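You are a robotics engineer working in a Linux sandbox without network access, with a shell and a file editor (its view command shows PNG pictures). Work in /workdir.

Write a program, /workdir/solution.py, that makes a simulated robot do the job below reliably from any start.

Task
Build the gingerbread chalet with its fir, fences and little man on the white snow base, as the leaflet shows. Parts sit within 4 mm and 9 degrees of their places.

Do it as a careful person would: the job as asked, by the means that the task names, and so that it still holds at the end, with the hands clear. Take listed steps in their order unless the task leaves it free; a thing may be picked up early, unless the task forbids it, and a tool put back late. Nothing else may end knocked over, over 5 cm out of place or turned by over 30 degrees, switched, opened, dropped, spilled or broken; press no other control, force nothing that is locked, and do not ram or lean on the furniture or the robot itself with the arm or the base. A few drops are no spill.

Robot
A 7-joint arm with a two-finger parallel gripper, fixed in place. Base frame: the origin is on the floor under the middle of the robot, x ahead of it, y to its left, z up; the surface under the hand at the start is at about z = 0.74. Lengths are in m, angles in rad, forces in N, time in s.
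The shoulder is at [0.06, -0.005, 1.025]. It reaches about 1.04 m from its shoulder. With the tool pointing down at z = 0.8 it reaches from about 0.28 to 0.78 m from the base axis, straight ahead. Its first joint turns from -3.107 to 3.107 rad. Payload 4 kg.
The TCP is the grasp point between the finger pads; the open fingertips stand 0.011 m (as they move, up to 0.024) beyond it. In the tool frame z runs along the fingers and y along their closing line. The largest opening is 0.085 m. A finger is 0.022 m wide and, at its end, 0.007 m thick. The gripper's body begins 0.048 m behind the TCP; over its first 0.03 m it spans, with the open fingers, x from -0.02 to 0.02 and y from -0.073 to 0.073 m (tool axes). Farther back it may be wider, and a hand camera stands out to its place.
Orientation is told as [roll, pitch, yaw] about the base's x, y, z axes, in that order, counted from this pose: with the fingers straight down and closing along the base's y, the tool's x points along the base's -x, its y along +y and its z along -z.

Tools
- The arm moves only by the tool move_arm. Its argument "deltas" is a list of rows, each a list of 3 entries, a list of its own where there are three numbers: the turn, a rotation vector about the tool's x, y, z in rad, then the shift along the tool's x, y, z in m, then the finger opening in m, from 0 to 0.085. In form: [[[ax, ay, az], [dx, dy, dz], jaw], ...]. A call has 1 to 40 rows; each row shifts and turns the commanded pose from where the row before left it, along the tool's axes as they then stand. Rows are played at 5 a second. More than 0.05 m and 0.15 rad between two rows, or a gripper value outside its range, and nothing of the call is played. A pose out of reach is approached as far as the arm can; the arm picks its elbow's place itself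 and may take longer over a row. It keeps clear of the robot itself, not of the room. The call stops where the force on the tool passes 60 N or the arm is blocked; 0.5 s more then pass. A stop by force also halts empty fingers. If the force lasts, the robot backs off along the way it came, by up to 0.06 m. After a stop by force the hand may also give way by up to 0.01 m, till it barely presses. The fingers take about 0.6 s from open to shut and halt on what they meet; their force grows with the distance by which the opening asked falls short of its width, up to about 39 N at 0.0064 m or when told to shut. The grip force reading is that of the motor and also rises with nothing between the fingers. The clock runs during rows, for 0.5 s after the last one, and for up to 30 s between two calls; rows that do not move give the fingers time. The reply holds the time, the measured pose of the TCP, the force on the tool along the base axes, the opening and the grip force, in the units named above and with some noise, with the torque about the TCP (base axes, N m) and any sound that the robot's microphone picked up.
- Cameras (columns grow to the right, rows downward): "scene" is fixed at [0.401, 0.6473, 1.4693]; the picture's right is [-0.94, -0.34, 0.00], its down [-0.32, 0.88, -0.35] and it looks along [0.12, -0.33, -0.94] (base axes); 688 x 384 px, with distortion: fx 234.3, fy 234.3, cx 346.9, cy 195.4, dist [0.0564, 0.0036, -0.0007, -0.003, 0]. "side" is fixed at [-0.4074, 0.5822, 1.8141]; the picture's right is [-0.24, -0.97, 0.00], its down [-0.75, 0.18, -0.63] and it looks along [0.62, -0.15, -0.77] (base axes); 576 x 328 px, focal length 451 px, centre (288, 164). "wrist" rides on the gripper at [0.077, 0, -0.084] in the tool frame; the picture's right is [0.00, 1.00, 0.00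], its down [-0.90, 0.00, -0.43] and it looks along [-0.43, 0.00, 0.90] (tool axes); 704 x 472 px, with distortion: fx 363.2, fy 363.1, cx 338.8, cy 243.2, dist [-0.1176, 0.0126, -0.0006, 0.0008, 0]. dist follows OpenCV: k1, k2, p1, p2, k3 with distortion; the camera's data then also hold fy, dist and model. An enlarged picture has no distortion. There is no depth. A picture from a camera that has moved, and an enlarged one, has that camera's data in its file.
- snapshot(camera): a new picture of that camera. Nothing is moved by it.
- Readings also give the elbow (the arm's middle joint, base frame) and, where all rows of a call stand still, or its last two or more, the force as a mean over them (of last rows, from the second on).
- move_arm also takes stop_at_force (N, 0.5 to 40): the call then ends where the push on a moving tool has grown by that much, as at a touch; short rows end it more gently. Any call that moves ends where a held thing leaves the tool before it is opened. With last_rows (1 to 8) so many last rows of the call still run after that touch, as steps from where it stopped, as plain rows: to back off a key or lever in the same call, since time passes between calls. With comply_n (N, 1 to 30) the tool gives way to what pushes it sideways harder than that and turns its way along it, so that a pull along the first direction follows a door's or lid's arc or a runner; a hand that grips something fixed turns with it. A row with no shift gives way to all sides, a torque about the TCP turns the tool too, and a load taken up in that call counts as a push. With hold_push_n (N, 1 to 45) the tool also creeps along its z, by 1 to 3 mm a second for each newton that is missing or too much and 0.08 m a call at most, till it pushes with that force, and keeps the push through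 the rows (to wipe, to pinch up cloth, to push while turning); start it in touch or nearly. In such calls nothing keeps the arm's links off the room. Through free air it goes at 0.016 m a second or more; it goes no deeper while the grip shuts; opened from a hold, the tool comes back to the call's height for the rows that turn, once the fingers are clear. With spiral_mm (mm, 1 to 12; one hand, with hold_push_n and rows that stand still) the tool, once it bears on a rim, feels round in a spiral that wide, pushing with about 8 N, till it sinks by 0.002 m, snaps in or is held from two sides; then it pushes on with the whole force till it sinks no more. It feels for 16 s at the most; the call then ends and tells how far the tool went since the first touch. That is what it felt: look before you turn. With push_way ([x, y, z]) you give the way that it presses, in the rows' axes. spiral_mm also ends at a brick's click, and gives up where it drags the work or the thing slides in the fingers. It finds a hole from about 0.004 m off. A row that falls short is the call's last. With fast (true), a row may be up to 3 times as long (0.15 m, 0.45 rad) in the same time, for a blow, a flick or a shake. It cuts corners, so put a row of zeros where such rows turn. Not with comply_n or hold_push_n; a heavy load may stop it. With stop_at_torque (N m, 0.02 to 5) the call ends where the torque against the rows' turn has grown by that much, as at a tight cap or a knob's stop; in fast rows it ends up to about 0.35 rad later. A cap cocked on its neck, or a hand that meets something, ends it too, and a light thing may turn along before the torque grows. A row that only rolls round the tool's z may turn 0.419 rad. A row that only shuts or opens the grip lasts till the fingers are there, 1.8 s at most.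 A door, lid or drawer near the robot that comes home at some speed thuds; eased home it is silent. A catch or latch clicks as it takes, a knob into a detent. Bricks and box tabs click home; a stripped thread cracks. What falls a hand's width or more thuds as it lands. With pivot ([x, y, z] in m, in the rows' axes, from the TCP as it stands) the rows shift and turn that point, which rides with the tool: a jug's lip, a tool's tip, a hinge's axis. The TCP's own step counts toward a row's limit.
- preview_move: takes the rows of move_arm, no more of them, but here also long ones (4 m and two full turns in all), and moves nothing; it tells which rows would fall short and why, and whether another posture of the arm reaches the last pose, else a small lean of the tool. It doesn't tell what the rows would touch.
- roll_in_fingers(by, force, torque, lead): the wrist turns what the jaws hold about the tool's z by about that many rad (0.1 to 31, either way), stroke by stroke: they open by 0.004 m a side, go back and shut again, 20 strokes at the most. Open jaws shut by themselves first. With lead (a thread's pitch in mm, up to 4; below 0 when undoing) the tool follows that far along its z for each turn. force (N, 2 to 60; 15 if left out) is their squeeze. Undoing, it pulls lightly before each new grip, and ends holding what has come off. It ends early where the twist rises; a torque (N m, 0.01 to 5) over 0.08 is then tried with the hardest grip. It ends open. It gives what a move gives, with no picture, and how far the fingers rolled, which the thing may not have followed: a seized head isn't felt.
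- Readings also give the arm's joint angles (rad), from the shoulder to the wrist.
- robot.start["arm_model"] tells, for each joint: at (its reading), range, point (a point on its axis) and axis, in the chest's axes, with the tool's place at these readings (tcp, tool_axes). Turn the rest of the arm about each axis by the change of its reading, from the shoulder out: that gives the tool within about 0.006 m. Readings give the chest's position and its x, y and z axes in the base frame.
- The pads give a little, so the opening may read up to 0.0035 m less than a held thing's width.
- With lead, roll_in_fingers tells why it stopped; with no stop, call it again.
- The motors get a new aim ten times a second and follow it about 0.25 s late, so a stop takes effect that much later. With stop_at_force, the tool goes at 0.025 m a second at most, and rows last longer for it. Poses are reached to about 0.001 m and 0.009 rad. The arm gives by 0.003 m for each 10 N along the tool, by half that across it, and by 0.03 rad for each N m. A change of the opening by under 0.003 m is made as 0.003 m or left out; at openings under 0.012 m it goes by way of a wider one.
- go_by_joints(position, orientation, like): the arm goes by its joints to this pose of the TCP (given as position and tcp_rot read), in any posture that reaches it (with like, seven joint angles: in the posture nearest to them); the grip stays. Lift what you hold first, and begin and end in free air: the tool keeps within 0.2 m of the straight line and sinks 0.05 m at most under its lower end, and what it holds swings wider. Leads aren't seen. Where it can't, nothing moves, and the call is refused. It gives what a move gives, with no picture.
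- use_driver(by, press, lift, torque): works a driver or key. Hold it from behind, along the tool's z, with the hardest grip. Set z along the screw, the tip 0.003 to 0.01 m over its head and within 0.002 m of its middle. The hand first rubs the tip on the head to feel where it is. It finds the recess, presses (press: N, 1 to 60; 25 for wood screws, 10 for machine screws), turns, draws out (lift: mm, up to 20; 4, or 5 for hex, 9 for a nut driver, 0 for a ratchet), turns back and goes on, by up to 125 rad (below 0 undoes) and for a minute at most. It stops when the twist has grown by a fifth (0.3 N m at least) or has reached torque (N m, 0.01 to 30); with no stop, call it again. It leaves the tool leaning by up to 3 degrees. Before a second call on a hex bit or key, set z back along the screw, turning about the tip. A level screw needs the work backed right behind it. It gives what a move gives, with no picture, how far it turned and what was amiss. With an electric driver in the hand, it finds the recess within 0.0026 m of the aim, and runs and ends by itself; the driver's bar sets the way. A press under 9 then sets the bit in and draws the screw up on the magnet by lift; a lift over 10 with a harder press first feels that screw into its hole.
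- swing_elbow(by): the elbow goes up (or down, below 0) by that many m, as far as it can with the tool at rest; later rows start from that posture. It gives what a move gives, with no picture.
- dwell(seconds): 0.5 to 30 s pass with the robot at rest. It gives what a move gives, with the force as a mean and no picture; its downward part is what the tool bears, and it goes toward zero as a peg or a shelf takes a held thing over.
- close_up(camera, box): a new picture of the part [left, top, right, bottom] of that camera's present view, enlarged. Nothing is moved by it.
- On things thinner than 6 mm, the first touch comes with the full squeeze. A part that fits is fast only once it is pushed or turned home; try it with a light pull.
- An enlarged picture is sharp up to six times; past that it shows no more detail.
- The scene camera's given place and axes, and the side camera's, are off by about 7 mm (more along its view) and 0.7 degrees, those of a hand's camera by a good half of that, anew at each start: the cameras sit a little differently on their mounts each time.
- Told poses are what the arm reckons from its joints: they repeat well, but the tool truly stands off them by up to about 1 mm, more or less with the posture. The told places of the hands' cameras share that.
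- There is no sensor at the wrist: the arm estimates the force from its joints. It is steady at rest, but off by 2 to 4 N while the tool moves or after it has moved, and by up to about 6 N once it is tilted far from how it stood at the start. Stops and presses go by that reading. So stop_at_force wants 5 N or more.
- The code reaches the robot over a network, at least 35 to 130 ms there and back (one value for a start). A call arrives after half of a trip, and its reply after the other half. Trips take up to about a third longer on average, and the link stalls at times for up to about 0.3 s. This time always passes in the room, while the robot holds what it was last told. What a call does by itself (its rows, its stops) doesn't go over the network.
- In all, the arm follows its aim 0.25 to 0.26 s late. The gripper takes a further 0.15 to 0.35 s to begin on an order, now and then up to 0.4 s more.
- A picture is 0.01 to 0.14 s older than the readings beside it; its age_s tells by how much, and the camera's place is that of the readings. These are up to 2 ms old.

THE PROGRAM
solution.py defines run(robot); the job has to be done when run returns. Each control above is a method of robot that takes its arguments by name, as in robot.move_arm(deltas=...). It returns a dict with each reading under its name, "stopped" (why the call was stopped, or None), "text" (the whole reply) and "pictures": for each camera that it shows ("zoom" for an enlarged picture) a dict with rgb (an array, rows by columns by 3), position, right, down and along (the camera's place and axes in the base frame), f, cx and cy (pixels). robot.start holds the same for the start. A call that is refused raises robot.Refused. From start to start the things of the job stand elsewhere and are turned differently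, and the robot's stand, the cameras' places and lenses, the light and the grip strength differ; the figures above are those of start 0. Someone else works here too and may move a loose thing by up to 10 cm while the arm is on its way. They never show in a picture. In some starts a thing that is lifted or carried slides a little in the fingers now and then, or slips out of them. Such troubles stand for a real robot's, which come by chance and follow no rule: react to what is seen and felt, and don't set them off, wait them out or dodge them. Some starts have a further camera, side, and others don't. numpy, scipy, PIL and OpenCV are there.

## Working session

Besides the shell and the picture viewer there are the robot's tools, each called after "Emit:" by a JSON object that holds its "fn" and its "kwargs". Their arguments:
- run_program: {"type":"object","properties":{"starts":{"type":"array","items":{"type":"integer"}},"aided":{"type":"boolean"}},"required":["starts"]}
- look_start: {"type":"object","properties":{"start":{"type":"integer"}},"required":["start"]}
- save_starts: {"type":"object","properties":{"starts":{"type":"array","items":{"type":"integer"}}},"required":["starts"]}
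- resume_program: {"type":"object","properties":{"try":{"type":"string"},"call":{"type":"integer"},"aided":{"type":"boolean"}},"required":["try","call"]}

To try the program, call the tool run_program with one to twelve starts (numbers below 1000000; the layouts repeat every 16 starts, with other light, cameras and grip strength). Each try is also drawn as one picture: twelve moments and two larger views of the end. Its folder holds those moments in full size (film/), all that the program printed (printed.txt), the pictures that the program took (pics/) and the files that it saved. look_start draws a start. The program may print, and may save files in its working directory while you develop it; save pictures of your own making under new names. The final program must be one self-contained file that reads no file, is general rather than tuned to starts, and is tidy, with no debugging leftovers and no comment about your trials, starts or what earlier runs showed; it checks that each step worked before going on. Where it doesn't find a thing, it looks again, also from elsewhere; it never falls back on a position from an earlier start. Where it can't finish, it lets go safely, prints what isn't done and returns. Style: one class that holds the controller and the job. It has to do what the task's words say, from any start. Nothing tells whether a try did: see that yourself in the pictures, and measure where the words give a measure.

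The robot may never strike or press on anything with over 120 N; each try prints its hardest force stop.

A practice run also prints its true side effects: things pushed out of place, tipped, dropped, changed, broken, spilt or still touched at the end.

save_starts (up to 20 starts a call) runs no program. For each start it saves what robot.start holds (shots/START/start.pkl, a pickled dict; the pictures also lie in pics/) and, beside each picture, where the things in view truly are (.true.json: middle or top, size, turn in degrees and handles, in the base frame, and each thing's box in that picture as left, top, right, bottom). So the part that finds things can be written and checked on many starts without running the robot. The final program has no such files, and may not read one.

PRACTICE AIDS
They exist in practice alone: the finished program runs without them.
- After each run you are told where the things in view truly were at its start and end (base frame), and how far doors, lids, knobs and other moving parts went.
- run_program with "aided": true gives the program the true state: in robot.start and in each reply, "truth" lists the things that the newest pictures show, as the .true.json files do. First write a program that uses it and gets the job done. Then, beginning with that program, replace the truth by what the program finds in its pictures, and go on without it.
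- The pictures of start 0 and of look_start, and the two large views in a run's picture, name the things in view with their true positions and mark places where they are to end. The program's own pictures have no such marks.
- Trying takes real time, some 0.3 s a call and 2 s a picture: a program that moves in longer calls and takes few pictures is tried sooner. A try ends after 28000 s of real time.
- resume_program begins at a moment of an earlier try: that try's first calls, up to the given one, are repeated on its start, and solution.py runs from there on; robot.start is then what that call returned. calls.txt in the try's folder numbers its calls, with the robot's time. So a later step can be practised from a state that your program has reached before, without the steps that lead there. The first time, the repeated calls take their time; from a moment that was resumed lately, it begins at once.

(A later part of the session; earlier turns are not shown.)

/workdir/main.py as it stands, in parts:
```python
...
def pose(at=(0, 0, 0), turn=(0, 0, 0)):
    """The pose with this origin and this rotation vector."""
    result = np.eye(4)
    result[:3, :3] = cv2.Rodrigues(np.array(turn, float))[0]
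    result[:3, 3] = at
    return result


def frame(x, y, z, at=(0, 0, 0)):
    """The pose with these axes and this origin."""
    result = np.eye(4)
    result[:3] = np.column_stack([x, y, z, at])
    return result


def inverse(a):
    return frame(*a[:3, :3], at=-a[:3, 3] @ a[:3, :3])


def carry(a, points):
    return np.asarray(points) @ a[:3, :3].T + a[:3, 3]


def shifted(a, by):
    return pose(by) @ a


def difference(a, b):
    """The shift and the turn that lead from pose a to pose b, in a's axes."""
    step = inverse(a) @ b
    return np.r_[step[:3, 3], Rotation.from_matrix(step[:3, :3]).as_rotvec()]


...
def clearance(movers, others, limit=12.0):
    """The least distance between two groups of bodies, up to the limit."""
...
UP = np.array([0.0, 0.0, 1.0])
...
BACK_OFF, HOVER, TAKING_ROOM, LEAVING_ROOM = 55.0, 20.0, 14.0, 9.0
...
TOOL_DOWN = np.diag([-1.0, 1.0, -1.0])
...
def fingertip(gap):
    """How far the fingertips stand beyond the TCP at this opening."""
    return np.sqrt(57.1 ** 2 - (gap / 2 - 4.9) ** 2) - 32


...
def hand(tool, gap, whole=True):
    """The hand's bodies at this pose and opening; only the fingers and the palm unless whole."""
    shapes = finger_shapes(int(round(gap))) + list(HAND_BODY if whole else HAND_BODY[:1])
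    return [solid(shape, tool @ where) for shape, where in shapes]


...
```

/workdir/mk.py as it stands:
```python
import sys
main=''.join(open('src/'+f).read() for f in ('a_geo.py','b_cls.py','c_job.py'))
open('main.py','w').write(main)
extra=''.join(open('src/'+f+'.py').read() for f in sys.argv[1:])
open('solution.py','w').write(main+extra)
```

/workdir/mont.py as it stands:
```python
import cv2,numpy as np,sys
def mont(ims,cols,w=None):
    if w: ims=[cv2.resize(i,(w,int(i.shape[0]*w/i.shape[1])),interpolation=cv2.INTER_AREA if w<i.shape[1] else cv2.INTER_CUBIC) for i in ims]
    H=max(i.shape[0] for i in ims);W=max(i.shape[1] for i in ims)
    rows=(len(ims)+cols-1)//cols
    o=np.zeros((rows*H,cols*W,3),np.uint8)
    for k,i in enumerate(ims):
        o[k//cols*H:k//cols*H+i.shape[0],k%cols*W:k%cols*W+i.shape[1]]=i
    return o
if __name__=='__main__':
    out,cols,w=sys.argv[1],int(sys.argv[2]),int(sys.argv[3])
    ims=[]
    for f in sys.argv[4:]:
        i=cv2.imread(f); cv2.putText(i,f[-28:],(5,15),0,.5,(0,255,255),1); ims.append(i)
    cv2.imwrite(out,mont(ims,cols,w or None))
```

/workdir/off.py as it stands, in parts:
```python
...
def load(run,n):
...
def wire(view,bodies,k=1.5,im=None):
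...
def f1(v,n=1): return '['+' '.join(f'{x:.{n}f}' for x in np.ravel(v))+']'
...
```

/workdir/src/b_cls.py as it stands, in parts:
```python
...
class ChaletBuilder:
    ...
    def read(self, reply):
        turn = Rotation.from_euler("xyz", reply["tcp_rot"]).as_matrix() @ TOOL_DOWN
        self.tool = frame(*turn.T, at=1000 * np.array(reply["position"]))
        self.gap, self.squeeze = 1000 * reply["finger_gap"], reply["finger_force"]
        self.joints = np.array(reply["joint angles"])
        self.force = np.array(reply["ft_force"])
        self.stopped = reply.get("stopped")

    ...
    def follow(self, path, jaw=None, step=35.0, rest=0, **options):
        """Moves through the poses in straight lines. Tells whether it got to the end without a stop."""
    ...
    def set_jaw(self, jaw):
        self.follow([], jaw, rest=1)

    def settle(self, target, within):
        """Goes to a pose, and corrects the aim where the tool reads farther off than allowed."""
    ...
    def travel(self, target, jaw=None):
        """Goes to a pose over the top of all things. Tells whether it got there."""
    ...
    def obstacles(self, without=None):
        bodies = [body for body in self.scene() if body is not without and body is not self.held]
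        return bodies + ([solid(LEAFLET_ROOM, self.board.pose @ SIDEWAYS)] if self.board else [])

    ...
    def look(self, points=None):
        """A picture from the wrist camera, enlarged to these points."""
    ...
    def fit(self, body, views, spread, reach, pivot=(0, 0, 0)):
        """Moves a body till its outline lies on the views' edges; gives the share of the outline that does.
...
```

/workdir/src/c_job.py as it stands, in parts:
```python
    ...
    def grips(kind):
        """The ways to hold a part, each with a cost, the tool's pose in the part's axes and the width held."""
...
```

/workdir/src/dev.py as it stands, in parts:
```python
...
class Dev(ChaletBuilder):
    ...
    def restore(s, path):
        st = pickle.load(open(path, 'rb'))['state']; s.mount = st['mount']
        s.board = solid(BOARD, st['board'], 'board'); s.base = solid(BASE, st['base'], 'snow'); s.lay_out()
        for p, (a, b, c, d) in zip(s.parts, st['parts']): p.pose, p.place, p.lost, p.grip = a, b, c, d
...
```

View /workdir/v/g1.png

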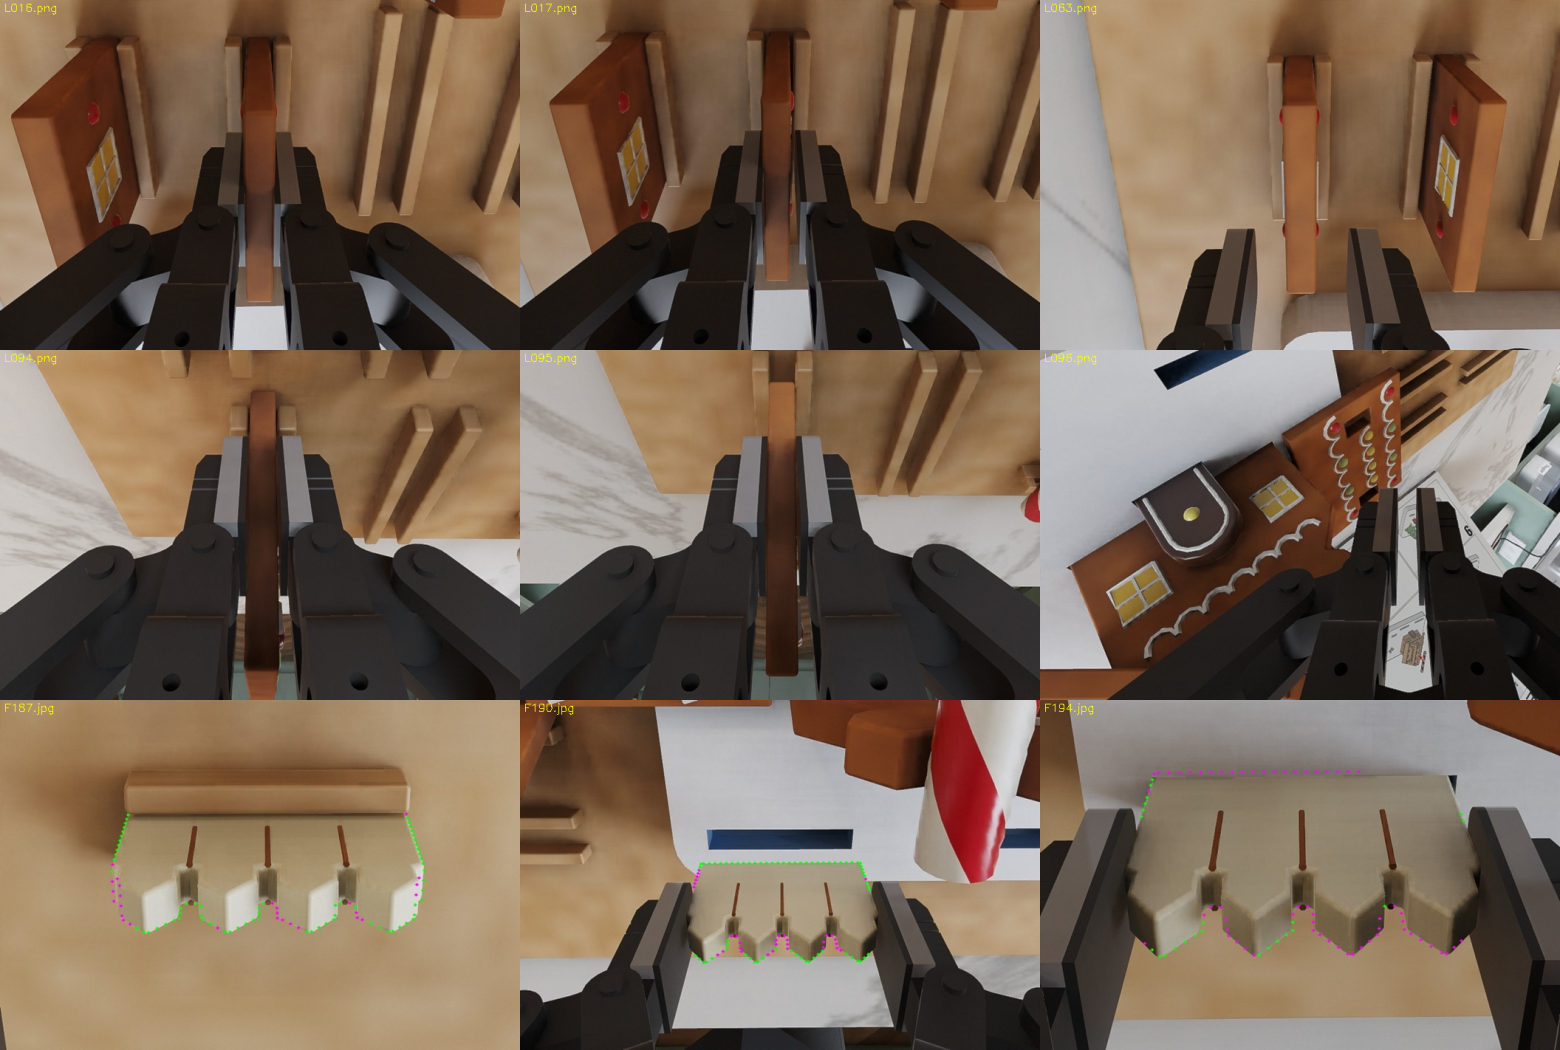

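```bash
cd /workdir/runs/019_start0 && grep -v "fit.*\*" log.txt | cut -c1-140 | awk '$1>=921'; python3 ../../mont.py ../../v/g1.png 3 520 L153.png F215.jpg L157.png L158.png L159.png L160.png
```

```text
  921  watch 0.08 [0.01 -0.06 -0.04][0 0 -0] F [-0.4 -1.6 -1.7] 55.7/3.1
  923  watch 0.37 [0.03 0.15 -0.06][4 -0 0] F [0.2 0.5 -1.0] 55.7/3.9
  923 fit225 L[161] base 0.72/113 [-0.39 0.14 0.10][-0 -0 0]
  925  mv c709 False [391.8 280.7 823.6] err [-3.6 1.9 -0.2][-5 -4 -2] F [0.5 -0.3 -0.8] gap 55.7 3.3 {}
  925  THREAD -> False
  930 fit226 L[162] fence 0.28/88 [-0.65 0.70 0.09][4 -5 19]
  930 PUT -> True
  930 PICK c713 man [0 59 0] [0.00 -1.00 0.00] [1.00 0.00 -0.00] cost 0.01 True real 962
  943 fit227 L[163] man 0.54/71 [1.06 -0.02 -1.06][14 -1 0]
  959  grasp True 8.0/1.9 8.0/1.6 8.0/0.6 7.6/5.1
  959  watch 0.48 [-0.22 0.23 -0.13][1 0 0] F [-0.8 1.0 -0.9] 7.6/5.1
  960  watch 0.56 [-0.01 0.01 0.35][-5 0 0] F [0.1 1.4 -1.9] 7.6/4.8
  960 PUT c734 man
  962  watch 0.91 [0.90 0.14 0.00][-2 1 12] F [0.3 -0.2 0.1] 7.6/4.6
  962 fit231 L[166] base 0.90/198 [1.56 -0.65 -0.44][-0 0 2]
  963  watch 0.93 [0.36 0.05 -0.18][1 0 5] F [0.0 1.0 -0.9] 7.6/4.5
  963 fit233 L[167] base 0.87/169 [-0.54 -0.07 -0.07][-0 -0 2]
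  963  THREAD c738 12.0
  968  settle 2 [0.2 0.1 -0.5] [-0 -0 2] F [-0.1 1.1 -1.9]
  973  watch 0.59 [-0.13 0.15 0.08][-1 0 0] F [0.5 0.8 -0.8] 7.6/5.2
  974  watch 0.71 [0.01 -0.01 -0.04][0 -0 -0] F [0.2 0.8 -1.9] 7.6/5.0
  974 fit236 L[169] base 0.89/164 [0.23 -0.01 -0.14][-0 0 1]
  978  settle 2 [0.1 -0.2 -0.2] [1 -0 -1] F [-0.3 0.5 -0.9]
  983  watch 0.63 [-0.04 0.05 -0.07][0 0 0] F [-2.0 1.0 -2.1] 7.6/4.4
  983  THREAD -> True
  987 fit238 L[171] man 0.63/58 [-0.12 0.33 0.21][5 1 2]
  987 PUT -> True
  991 END real 1041
```

View /workdir/v/g1.png

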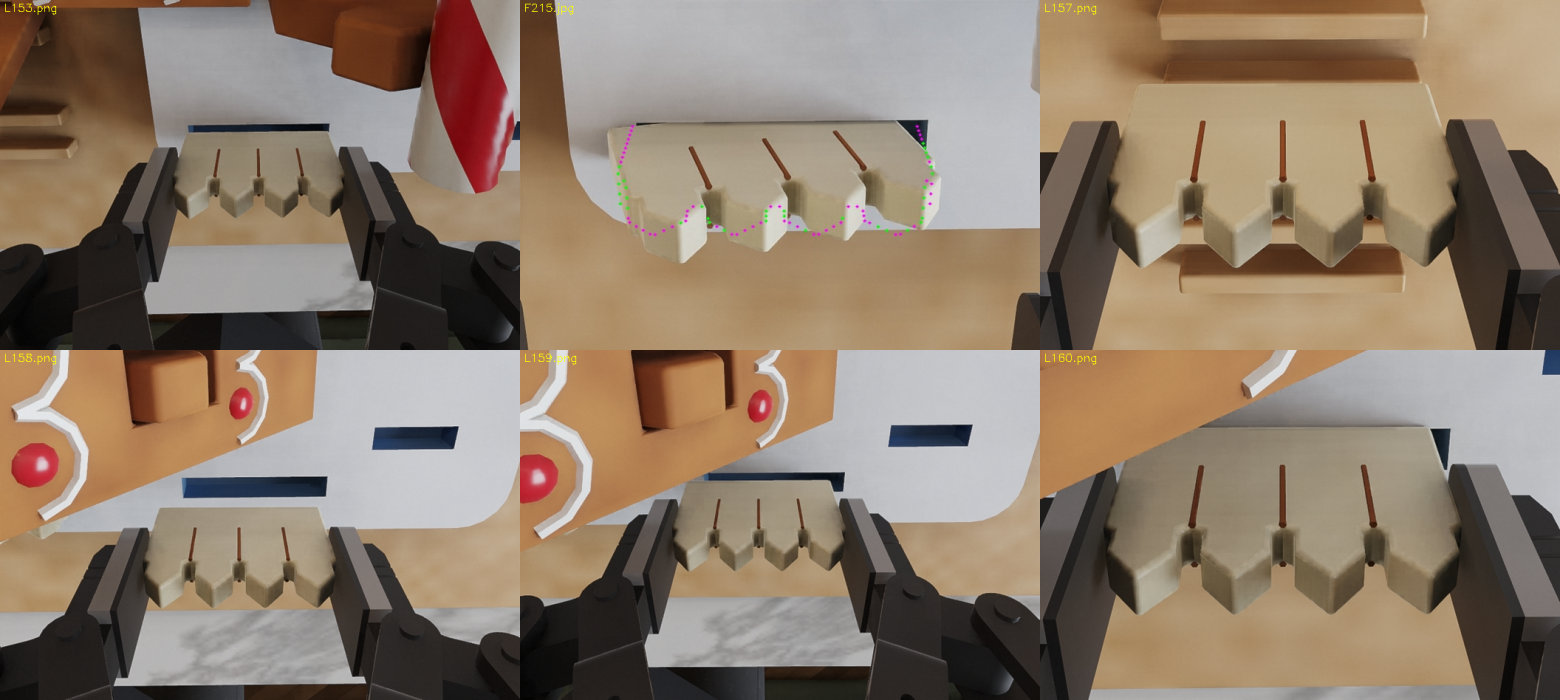

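```bash
cd /workdir && grep "settle\| base \| mv " runs/019_start0/log.txt | cut -c1-140 | awk '$1>=771 && $1<926'; cat > t6.py <<'E'
from off import *
ims=[]
for n in (191,193,221,223):
    c,b,vs,d=load('019_start0',n); v=vs[0]; print(d['who'])
    c.fit(b,vs,d['spread'],d['reach']); h=c.held
    print(n,f1(carry(inverse(c.base.pose)@h.pose,[(-28,0,0),(28,0,0)])), f1(v.tool[:3,3]))
    ims.append(wire(v,[b,h],1.0))
cv2.imwrite('v/g1.png',mont(ims,2))
E
python3 t6.py
```

```text
  782 fit191 L[138] base 0.85/116 [-0.39 0.21 0.15][-0 0 -5]
  783 fit193 L[139] base 0.89/59 [-0.14 -0.15 0.03][-0 0 3]
  787  settle 2 [-0.1 -0.0 0.0] [3 -3 -1] F [0.8 0.3 -3.0]
  793 fit196 L[141] base 0.98/50 [-0.04 0.17 0.00][0 0 2]
  797  settle 2 [-0.3 -0.3 -0.1] [1 -5 -1] F [0.9 -0.5 -0.9]
  803 fit199 L[143] base 0.79/56 [0.07 -0.19 0.02][-0 -0 -2]
  807  settle 2 [-0.5 0.3 0.4] [3 -7 -0] F [0.3 0.7 -1.3]
  813 fit202 L[145] base 0.89/56 [0.02 0.01 0.02][-0 -0 -0]
  819  settle 5 [0.4 -0.5 -1.0] [-2 -3 -2] F [1.2 -0.1 -1.7]
  825 fit205 L[147] base 0.86/66 [0.22 0.10 0.03][-0 -0 -1]
  830  settle 3 [0.2 0.2 -0.5] [0 -4 2] F [0.4 1.1 -2.4]
  836 fit208 L[149] base 0.88/54 [-0.12 -0.03 0.01][-0 0 3]
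  842  settle 5 [-0.2 0.4 0.2] [1 -6 1] F [1.7 0.0 -2.2]
  848 fit211 L[151] base 0.80/57 [0.23 0.06 0.01][-0 -0 -1]
  852  settle 2 [0.0 -0.2 0.3] [2 -7 1] F [1.8 0.7 -2.2]
  858 fit214 L[153] base 0.84/64 [-0.24 -0.25 0.04][-0 -0 -2]
  909 fit220 L[158] base 0.71/153 [0.15 0.56 0.17][-0 -0 -1]
  910 fit222 L[159] base 0.73/117 [-0.24 0.11 0.11][-0 -0 -1]
  917  settle 5 [0.9 -0.4 -1.1] [-2 -6 1] F [1.0 0.5 -2.4]
  923 fit225 L[161] base 0.72/113 [-0.39 0.14 0.10][-0 -0 0]
  925  mv c709 False [391.8 280.7 823.6] err [-3.6 1.9 -0.2][-5 -4 -2] F [0.5 -0.3 -0.8] gap 55.7 3.3 {}
base
191 [-105.6 -72.5 19.0 -49.6 -72.3 18.7] [337.0 348.0 836.7]
base
193 [-106.4 -70.5 3.9 -50.4 -70.3 3.8] [337.0 349.4 822.8]
11
221 [-13.2 -71.0 2.9 42.8 -71.1 2.5] [399.6 283.7 822.4]
11
223 [-9.9 -69.9 -3.6 46.1 -70.2 -3.8] [402.4 282.4 816.1]
```

View /workdir/v/g1.png

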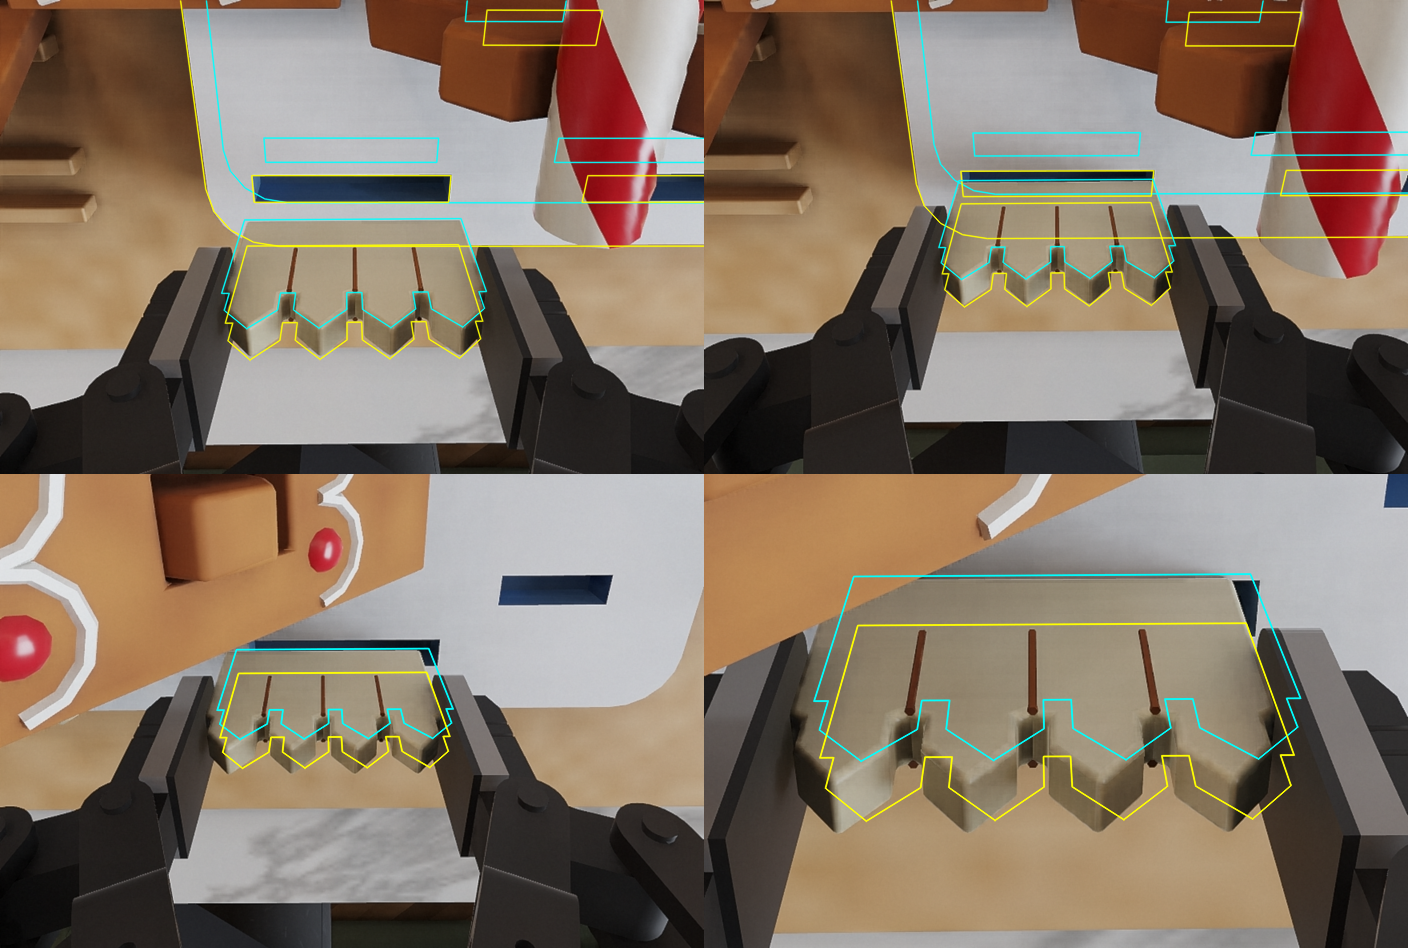

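```bash
cd /workdir && cat > src/exp2.py <<'E'

def run(robot):
    c = Dev(robot); c.restore('/workdir/runs/010_start0/F009.pk')
    def err(tag): print(tag, f1(c.tool[:3, 3] - c.aim[:3, 3]), f1(1000 * c.aim[:3,:3] @ difference(c.aim, c.tool)[3:], 0))
    def at(x, y, z, yaw, lean=0): return pose((x, y, z), (0, 0, yaw)) @ frame(*TOOL_DOWN.T) @ pose(turn=(lean, 0, 0))
    A, B = at(400, 300, 960, 0.5), at(600, 100, 960, -0.9)
    c.travel(A); err('A')
    for k in range(3):
        c.follow([B]); err('B'); c.follow([A]); err('A')
    for k in range(4):
        c.follow([shifted(A, -40 * UP)], step=10, stop_at_force=20); err('down sf'); c.follow([A])
    for k in range(3):
        for j in range(3): c.follow([A @ pose((1, 2, 3), (.3, .1, 0)), A @ pose((-1, 2, 0), (0, .1, .1)), A], step=2)
        err('wiggle')
    for k in range(2):
        for j in range(8): c.set_jaw(20 + 10 * (j % 2))
        err('jaw')
    for k in range(2):
        for j in range(8): c.follow([shifted(A, c.random.normal(size=3) * .4)])
        c.follow([A]); err('tiny')
    for k in range(2):
        c.travel(B); err('tB'); c.travel(A); err('tA')
E
python3 mk.py dev exp2
```

```text
(no output)
```

Emit:
{"fn": "resume_program", "kwargs": {"try": "010_start0", "call": 38}}

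```text
start 0: the program ran to its end; ended at 176 s after 74 calls; force stops 0; side effects: none; picture: runs/020_start0/film.png
truly, at the start (base frame, m): snow base middle [0.442, 0.343, 0.765], turned -45.0 degrees; gingerbread gable middle [0.322, 0.506, 0.805], turned -45.0 degrees; gingerbread wall middle [0.244, 0.428, 0.781], turned -45.0 degrees; gingerbread roof middle [0.223, 0.576, 0.791], turned -45.0 degrees; white chocolate fence middle [0.619, 0.095, 0.772], turned -45.0 degrees; gingerbread gable middle [0.361, 0.544, 0.805], turned -45.0 degrees; gingerbread wall middle [0.283, 0.467, 0.781], turned -45.0 degrees; gingerbread roof middle [0.265, 0.619, 0.791], turned -45.0 degrees; white chocolate fence middle [0.658, 0.134, 0.772], turned -45.0 degrees; candy stick middle [0.173, 0.527, 0.766], turned -116.0 degrees; chocolate door middle [0.697, 0.173, 0.779], turned -45.0 degrees; fir half with a split top middle [0.594, 0.233, 0.79], turned -45.0 degrees; fir half with a split foot middle [0.633, 0.272, 0.799], turned -45.0 degrees; gingerbread man middle [0.534, 0.173, 0.787], turned -45.0 degrees; chalet board middle [0.435, 0.336, 0.752], turned -45.0 degrees
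truly, at the end (base frame, m): snow base middle [0.442, 0.343, 0.765], turned -45.0 degrees; gingerbread gable middle [0.322, 0.506, 0.805], turned -45.0 degrees; gingerbread wall middle [0.244, 0.428, 0.781], turned -45.0 degrees; gingerbread roof middle [0.223, 0.576, 0.791], turned -45.0 degrees; white chocolate fence middle [0.619, 0.095, 0.772], turned -45.0 degrees; gingerbread gable middle [0.361, 0.544, 0.805], turned -45.0 degrees; gingerbread wall middle [0.283, 0.467, 0.781], turned -45.0 degrees; gingerbread roof middle [0.265, 0.619, 0.791], turned -45.0 degrees; white chocolate fence middle [0.658, 0.134, 0.772], turned -45.0 degrees; candy stick middle [0.173, 0.527, 0.766], turned -116.0 degrees; chocolate door middle [0.697, 0.173, 0.779], turned -45.0 degrees; fir half with a split top middle [0.594, 0.233, 0.79], turned -45.0 degrees; fir half with a split foot middle [0.633, 0.272, 0.799], turned -45.0 degrees; gingerbread man middle [0.534, 0.173, 0.787], turned -45.0 degrees; chalet board middle [0.435, 0.336, 0.752], turned -45.0 degrees; chalet leaflet middle [0.624, 0.587, 0.873], turned -51.0 degrees
resumed keys ['0.81 times; it has an f, cx and cy of its own', 'arm_model', 'chest axes', 'chest position', 'clock', 'elbow', 'finger_force', 'finger_gap', 'ft_force', 'joint angles', 'pictures', 'position', 'stopped', 'tcp_rot', 'text', 'wrist_torque']
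A [-0.5 0.2 0.1] [1 -3 -1]
B [-0.1 -0.4 -0.1] [-2 3 -4]
A [-1.1 0.6 -0.8] [-3 1 -1]
B [-0.5 -0.2 0.0] [2 1 1]
A [-0.2 0.1 -0.4] [-1 2 -1]
B [-0.5 -0.4 -0.6] [3 -0 -1]
A [0.0 -0.2 -0.5] [0 -2 4]
down sf [0.4 0.2 -0.1] [1 -3 1]
down sf [-0.1 0.2 -0.4] [2 -1 1]
down sf [0.2 0.0 -0.1] [2 -1 1]
down sf [0.2 -0.3 -0.3] [1 -2 1]
wiggle [0.0 0.0 -0.5] [-1 -3 -1]
wiggle [0.6 0.9 0.0] [0 0 1]
wiggle [0.5 1.3 0.5] [1 0 -6]
jaw [0.6 1.2 0.7] [1 0 -6]
jaw [0.6 1.2 0.7] [1 0 -6]
tiny [0.4 1.2 0.4] [1 0 -6]
tiny [0.2 1.1 0.6] [1 0 -6]
tB [-0.8 0.7 1.1] [-0 0 -4]
tA [0.1 1.1 0.6] [-3 -5 -6]
tB [-0.7 0.8 0.5] [-2 -1 -2]
tA [0.7 1.7 0.4] [-3 -1 -9]
```

```bash
cd /workdir && python3 - <<'E'
import cv2,numpy as np
from mont import mont
r='runs/019_start0/'
def crop(f,x0,y0,x1,y1,k=2.5): 
    i=cv2.imread(r+f)[y0:y1,x0:x1]; return cv2.resize(np.clip(i*1.4,0,255).astype('u1'),None,fx=k,fy=k,interpolation=cv2.INTER_CUBIC)
cv2.imwrite('v/g1.png',mont([crop('L015.png',290,50,420,420),crop('L016.png',290,50,420,420),crop('L017.png',290,30,420,400),crop('L063.png',515,50,645,420)],4))
E
```

```text
(no output)
```

View /workdir/v/g1.png

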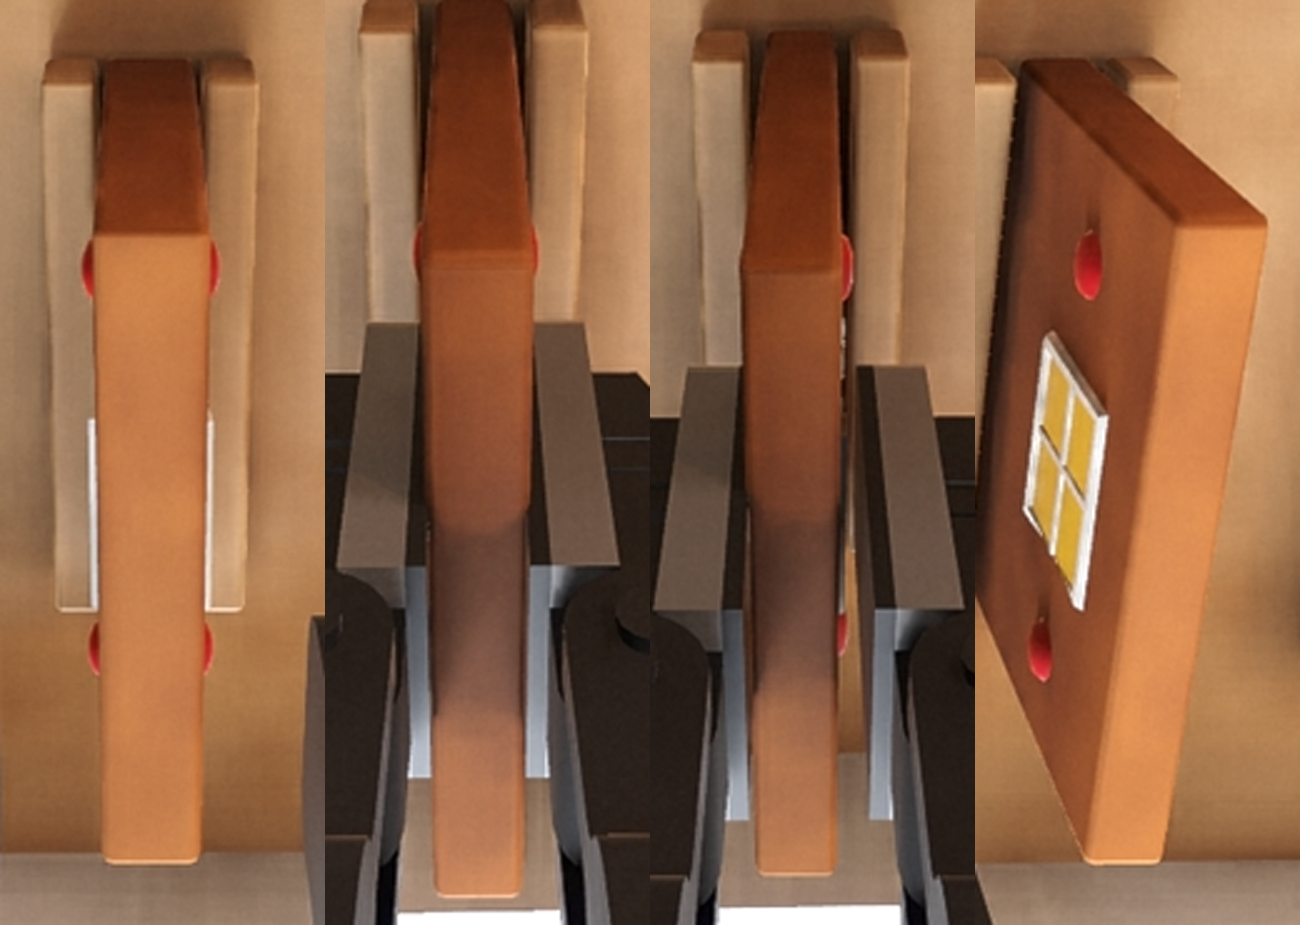

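```bash
cd /workdir/runs/019_start0 && python3 ../../mont.py ../../v/g1.png 3 520 F130.jpg F131.jpg F132.jpg F121.jpg F123.jpg F128.jpg F105.jpg F108.jpg F120.jpg
```

```text
(no output)
```

View /workdir/v/g1.png

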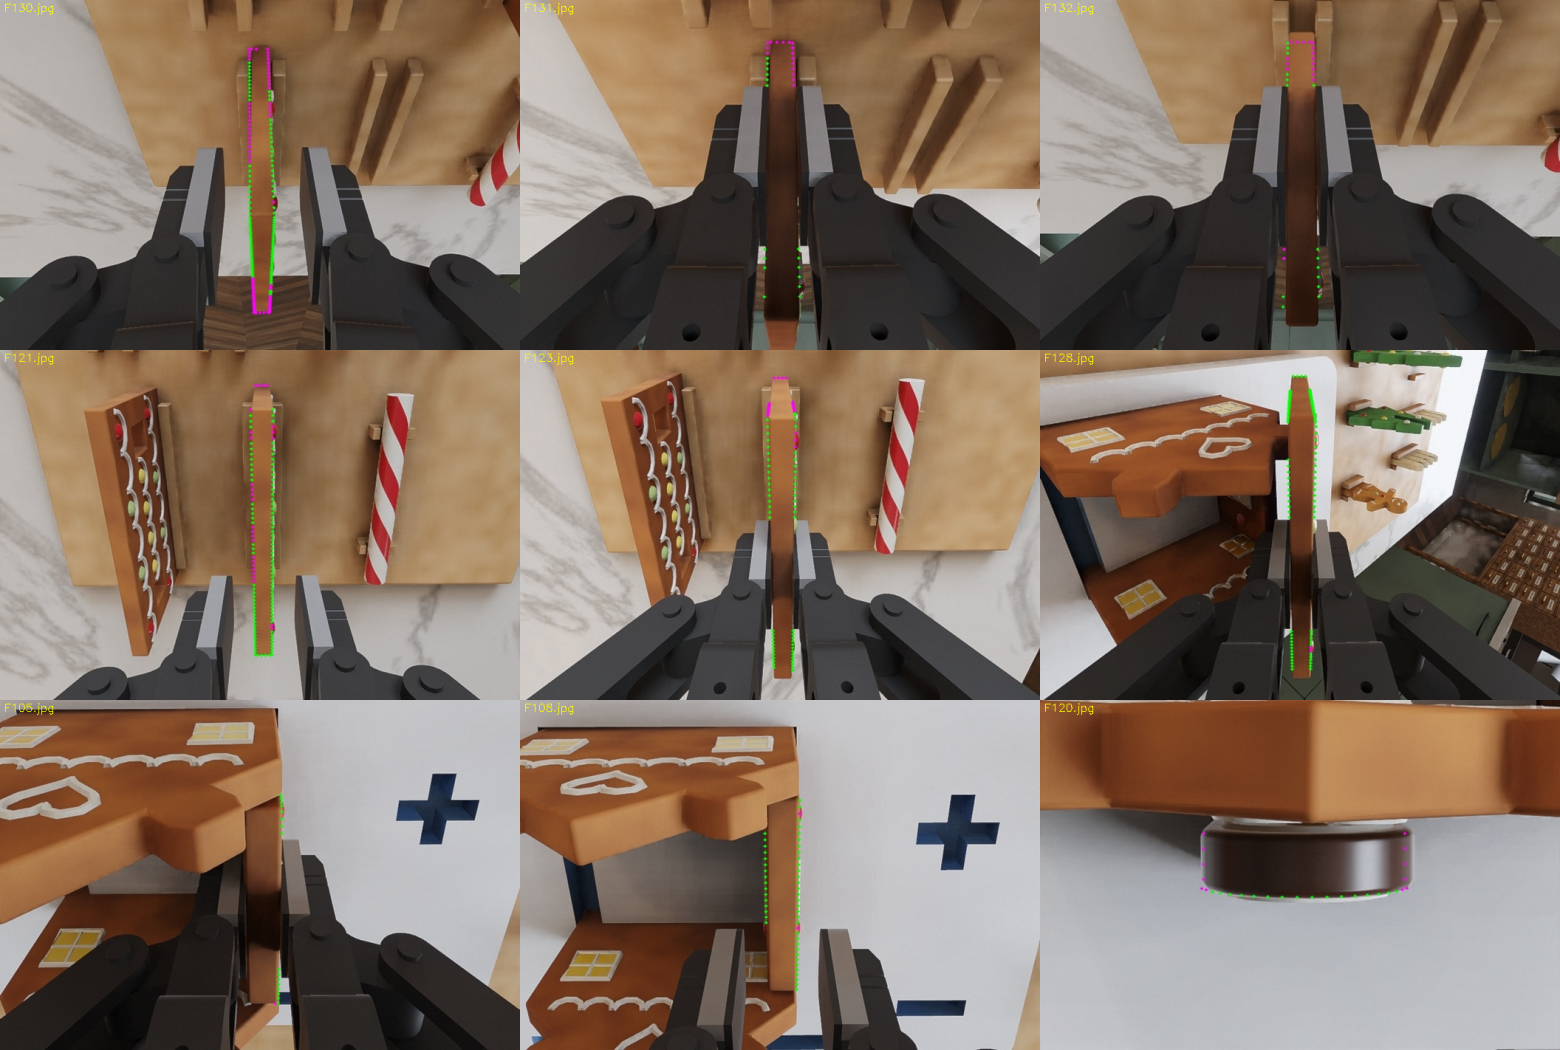

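```bash
cd /workdir && grep -n "close_up" runs/019_start0/calls.txt | awk '$2>470 && $2<495' | head; cat > src/exp2.py <<'E'

def run(robot):
    c = Dev(robot); c.restore('/workdir/runs/019_start0/F130.pk')
    part = c.parts[6]; grips = [g for g in c.grips('roof')]
    def choose(tilt, height):
        return min((g for g in grips if g.width == 8 and g.tool[0, 3] > 50 and g.tool[0, 0] > 0), key=lambda g: abs(-g.tool[0, 2] - np.sin(tilt)) * 100 + abs((g.tool[:3, 3] + g.tool[:3, 2] * fingertip(8))[1] - height))
    for tilt, height, need in ((0.436, 25, 4.6), (0.436, 35, 4.6), (0.785, 48, 4.6), (0.785, 48, 3)):
        g = choose(tilt, height); take = part.pose @ g.tool
        c.travel(take @ pose((0, 0, -BACK_OFF)), 22); c.follow([take], step=10); c.settle(take, .5)
        seen = []
        for k in range(20):
            c.set_jaw(7.2); seen.append(f'{c.gap:.1f}/{c.squeeze:.1f}')
            if need <= c.squeeze < need + 1.5 or c.squeeze > 8: break
            c.set_jaw(13)
        print(tilt, height, *seen)
        c.look(); c.follow([shifted(take, 5 * UP)], step=3); c.look(); a = c.squeeze
        for k in range(3): c.follow([shifted(take, 12 * UP), shifted(take, 3 * UP)], step=9)
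        c.follow([shifted(take, 5 * UP)], rest=25); c.look(); print(a, c.squeeze)
        c.follow([take], step=3); c.set_jaw(22); c.follow([take @ pose((0, 0, -BACK_OFF))], step=12)
E
python3 mk.py dev exp2
```

```text
399:399 475.4 s close_up
403:403 479.4 s close_up
407:407 490.8 s close_up
```

```bash
cd /workdir && awk '$2>524 && $2<541' runs/019_start0/calls.txt
```

```text
434 524.6 s move_arm
435 524.6 s close_up
436 525.7 s move_arm
437 526.9 s move_arm
438 528.5 s move_arm
439 528.5 s close_up
440 530.2 s move_arm
441 535.1 s move_arm
442 538.9 s move_arm
443 539.0 s close_up
444 539.9 s move_arm
```

Emit:
{"fn": "resume_program", "kwargs": {"try": "019_start0", "call": 443}}

```text
start 0: the program ran to its end; ended at 735 s after 162 calls; force stops 0; side effects: none; picture: runs/021_start0/film.png
truly, at the start (base frame, m): snow base middle [0.442, 0.343, 0.765], turned -45.0 degrees; gingerbread gable middle [0.322, 0.506, 0.805], turned -45.0 degrees; gingerbread wall middle [0.244, 0.428, 0.781], turned -45.0 degrees; gingerbread roof middle [0.223, 0.576, 0.791], turned -45.0 degrees; white chocolate fence middle [0.619, 0.095, 0.772], turned -45.0 degrees; gingerbread gable middle [0.361, 0.544, 0.805], turned -45.0 degrees; gingerbread wall middle [0.283, 0.467, 0.781], turned -45.0 degrees; gingerbread roof middle [0.265, 0.619, 0.791], turned -45.0 degrees; white chocolate fence middle [0.658, 0.134, 0.772], turned -45.0 degrees; candy stick middle [0.173, 0.527, 0.766], turned -116.0 degrees; chocolate door middle [0.697, 0.173, 0.779], turned -45.0 degrees; fir half with a split top middle [0.594, 0.233, 0.79], turned -45.0 degrees; fir half with a split foot middle [0.633, 0.272, 0.799], turned -45.0 degrees; gingerbread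 man middle [0.534, 0.173, 0.787], turned -45.0 degrees; chalet board middle [0.435, 0.336, 0.752], turned -45.0 degrees
truly, at the end (base frame, m): snow base middle [0.442, 0.343, 0.765], turned -45.0 degrees; gingerbread gable middle [0.47, 0.414, 0.819], turned -44.0 degrees; gingerbread wall middle [0.47, 0.357, 0.795], turned -135.0 degrees; gingerbread roof middle [0.465, 0.364, 0.847], turned 45.0 degrees; white chocolate fence middle [0.619, 0.095, 0.772], turned -45.0 degrees; gingerbread gable middle [0.414, 0.357, 0.819], turned -46.0 degrees; gingerbread wall middle [0.283, 0.467, 0.781], turned -45.0 degrees; gingerbread roof middle [0.266, 0.619, 0.791], turned -45.0 degrees; white chocolate fence middle [0.658, 0.134, 0.772], turned -45.0 degrees; candy stick middle [0.173, 0.527, 0.766], turned -129.0 degrees; fir half with a split foot middle [0.633, 0.272, 0.799], turned -45.0 degrees; gingerbread man middle [0.534, 0.173, 0.787], turned -45.0 degrees; chalet board middle [0.435, 0.336, 0.752], turned -45.0 degrees; chalet leaflet middle [0.624, 0.587, 0.873], turned -51.0 degrees
resumed keys ['1.74 times; it has an f, cx and cy of its own', 'arm_model', 'chest axes', 'chest position', 'clock', 'elbow', 'finger_force', 'finger_gap', 'ft_force', 'joint angles', 'pictures', 'position', 'stopped', 'tcp_rot', 'text', 'wrist_torque']
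0.436 25 8.0/2.4 8.0/0.8 8.0/0.5 8.0/0.1 7.6/4.9
5.2 5.0
0.436 35 8.0/1.6 8.0/0.8 8.0/0.8 8.0/0.0 8.0/0.0 8.0/4.3 8.0/1.9 8.0/0.9 8.0/0.0 8.0/0.0 8.0/0.0 8.0/4.5 8.0/1.6 8.0/1.2 8.0/0.9 8.0/0.0 8.0/5.1
5.6 4.4
0.785 48 8.0/2.6 8.0/1.1 8.0/0.0 8.0/0.1 7.6/5.2
4.6 4.8
0.785 48 8.0/1.6 8.0/0.6 8.0/0.1 8.0/0.0 7.6/5.0 8.0/1.9 8.0/0.8 8.0/0.2 8.0/0.0 8.0/0.1 7.6/4.6 8.0/1.7 8.0/0.7 8.0/0.1 8.0/0.1 7.6/5.5 8.0/1.9 8.0/1.1 8.0/0.0 8.0/0.1
0.1 0.1
```

```bash
cd /workdir && python3 - <<'E'
import cv2,numpy as np
from mont import mont
ims=[]
for n in range(1,10):
    i=cv2.imread(f'runs/021_start0/L{n:03d}.png')[:,280:400]; i=cv2.resize(np.clip(i*1.5,0,255).astype('u1'),None,fx=1.4,fy=1.9,interpolation=cv2.INTER_CUBIC)
    for y in range(0,900,50): cv2.line(i,(0,y),(12,y),(0,255,255))
    ims.append(i)
cv2.imwrite('v/g1.png',mont(ims,9))
E
```

```text
(no output)
```

View /workdir/v/g1.png

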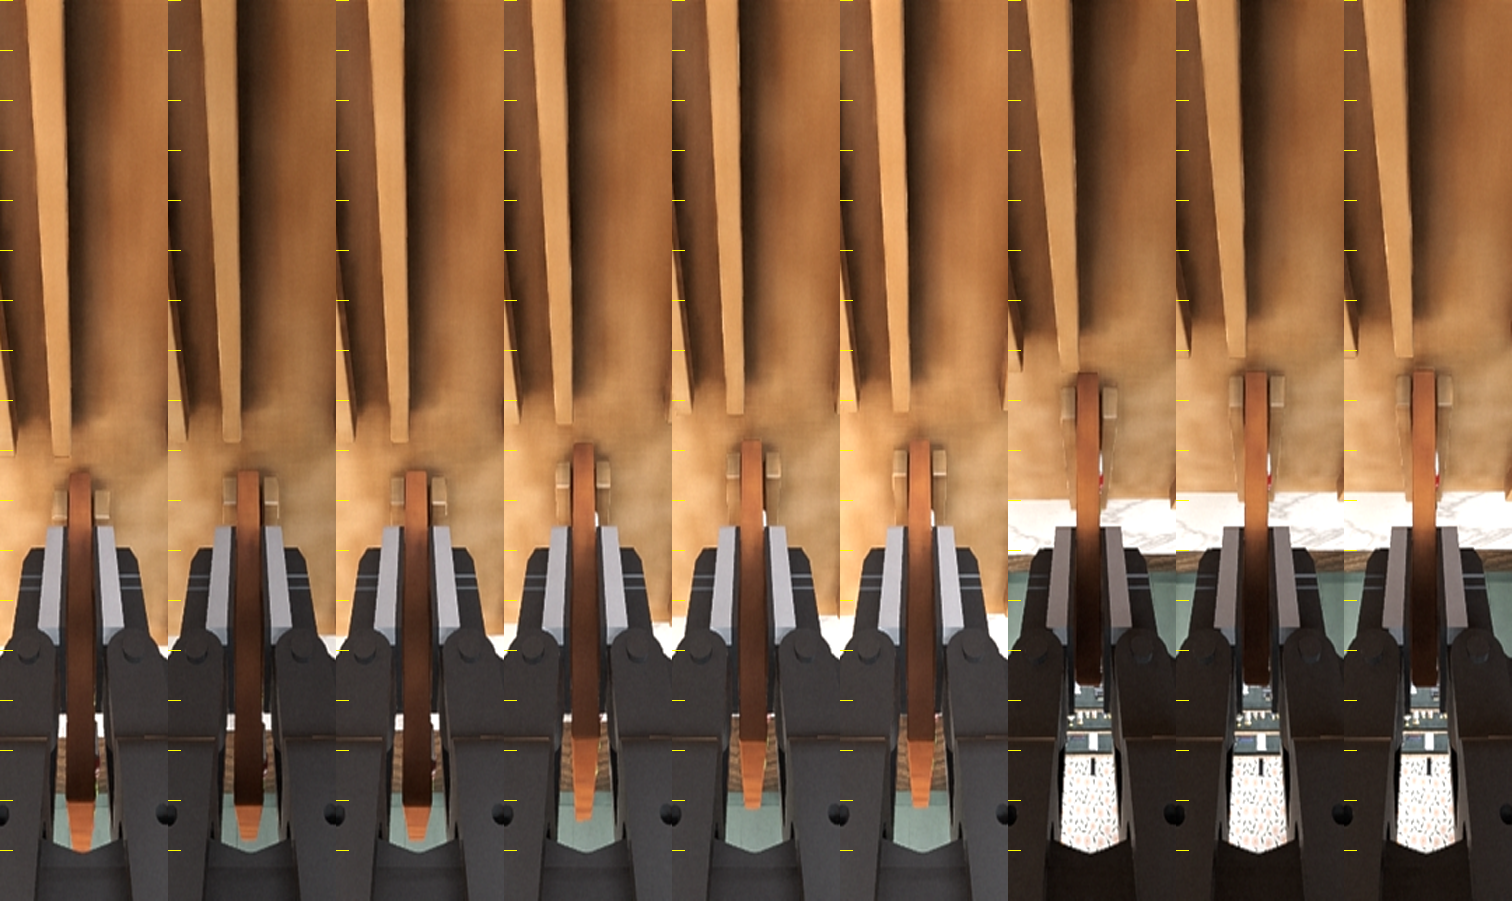

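```bash
cd /workdir && python3 - <<'E'
s=open('src/exp2.py').read()
s=s.replace("((0.436, 25, 4.6), (0.436, 35, 4.6), (0.785, 48, 4.6), (0.785, 48, 3))","((0.436, 48, 4.3), (0.61, 48, 4.3), (0.61, 48, 1.5), (0.785, 48, 1.5), (0.96, 62, 1.5), (1.13, 62, 1.5), (0.785, 62, 4.3))")
s=s.replace("""        c.look(); c.follow([shifted(take, 5 * UP)], step=3); c.look(); a = c.squeeze
        for k in range(3): c.follow([shifted(take, 12 * UP), shifted(take, 3 * UP)], step=9)
        c.follow([shifted(take, 5 * UP)], rest=25); c.look(); print(a, c.squeeze)
""","""        c.look(); c.follow([shifted(take, 7 * UP)], step=30, rest=20); c.look()
""").replace("c.travel(take @ pose((0, 0, -BACK_OFF)), 22); c.follow","if not c.travel(take @ pose((0, 0, -BACK_OFF)), 22): print('no'); continue\n        c.follow").replace("print(tilt, height, *seen)","print(tilt, height, seen[-1], [round(clearance(hand(take,22),c.obstacles(part)),1)])")
open('src/exp2.py','w').write(s)
E
python3 mk.py dev exp2
```

```text
(no output)
```

Emit:
{"fn": "resume_program", "kwargs": {"try": "019_start0", "call": 443}}

```text
start 0: the program ran to its end; ended at 668 s after 99 calls; force stops 0; side effects: none; picture: runs/022_start0/film.png
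truly, at the start (base frame, m): snow base middle [0.442, 0.343, 0.765], turned -45.0 degrees; gingerbread gable middle [0.322, 0.506, 0.805], turned -45.0 degrees; gingerbread wall middle [0.244, 0.428, 0.781], turned -45.0 degrees; gingerbread roof middle [0.223, 0.576, 0.791], turned -45.0 degrees; white chocolate fence middle [0.619, 0.095, 0.772], turned -45.0 degrees; gingerbread gable middle [0.361, 0.544, 0.805], turned -45.0 degrees; gingerbread wall middle [0.283, 0.467, 0.781], turned -45.0 degrees; gingerbread roof middle [0.265, 0.619, 0.791], turned -45.0 degrees; white chocolate fence middle [0.658, 0.134, 0.772], turned -45.0 degrees; candy stick middle [0.173, 0.527, 0.766], turned -116.0 degrees; chocolate door middle [0.697, 0.173, 0.779], turned -45.0 degrees; fir half with a split top middle [0.594, 0.233, 0.79], turned -45.0 degrees; fir half with a split foot middle [0.633, 0.272, 0.799], turned -45.0 degrees; gingerbread man middle [0.534, 0.173, 0.787], turned -45.0 degrees; chalet board middle [0.435, 0.336, 0.752], turned -45.0 degrees
truly, at the end (base frame, m): snow base middle [0.442, 0.343, 0.765], turned -45.0 degrees; gingerbread gable middle [0.471, 0.413, 0.819], turned -45.0 degrees; gingerbread wall middle [0.47, 0.357, 0.795], turned -135.0 degrees; gingerbread roof middle [0.465, 0.364, 0.847], turned 44.0 degrees; white chocolate fence middle [0.619, 0.095, 0.772], turned -45.0 degrees; gingerbread gable middle [0.414, 0.357, 0.819], turned -46.0 degrees; gingerbread wall middle [0.283, 0.467, 0.781], turned -45.0 degrees; gingerbread roof middle [0.265, 0.619, 0.791], turned -45.0 degrees; white chocolate fence middle [0.658, 0.134, 0.772], turned -45.0 degrees; candy stick middle [0.173, 0.527, 0.766], turned -129.0 degrees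; chocolate door middle [0.404, 0.348, 0.793], turned -45.0 degrees; fir half with a split top middle [0.594, 0.233, 0.79], turned -45.0 degrees; fir half with a split foot middle [0.633, 0.272, 0.799], turned -45.0 degrees; gingerbread man middle [0.534, 0.173, 0.787], turned -45.0 degrees; chalet board middle [0.435, 0.336, 0.752], turned -45.0 degrees; chalet leaflet middle [0.624, 0.587, 0.873], turned -51.0 degrees
resumed keys ['1.74 times; it has an f, cx and cy of its own', 'arm_model', 'chest axes', 'chest position', 'clock', 'elbow', 'finger_force', 'finger_gap', 'ft_force', 'joint angles', 'pictures', 'position', 'stopped', 'tcp_rot', 'text', 'wrist_torque']
0.436 48 7.6/4.3 [12.0]
0.61 48 7.6/4.4 [12.0]
0.61 48 8.0/1.9 [12.0]
0.785 48 8.0/2.1 [12.0]
no
no
0.785 62 7.6/5.0 [12.0]
```

```bash
cd /workdir && python3 - <<'E'
import cv2,numpy as np,glob
from mont import mont
ims=[]
for f in sorted(glob.glob('runs/022_start0/L*.png')):
    i=cv2.imread(f)[120:,300:378]; i=cv2.resize(np.clip(i*1.5,0,255).astype('u1'),None,fx=1.3,fy=2.4,interpolation=cv2.INTER_CUBIC)
    ims.append(i)
cv2.imwrite('v/g1.png',mont(ims,14))
E
```

```text
(no output)
```

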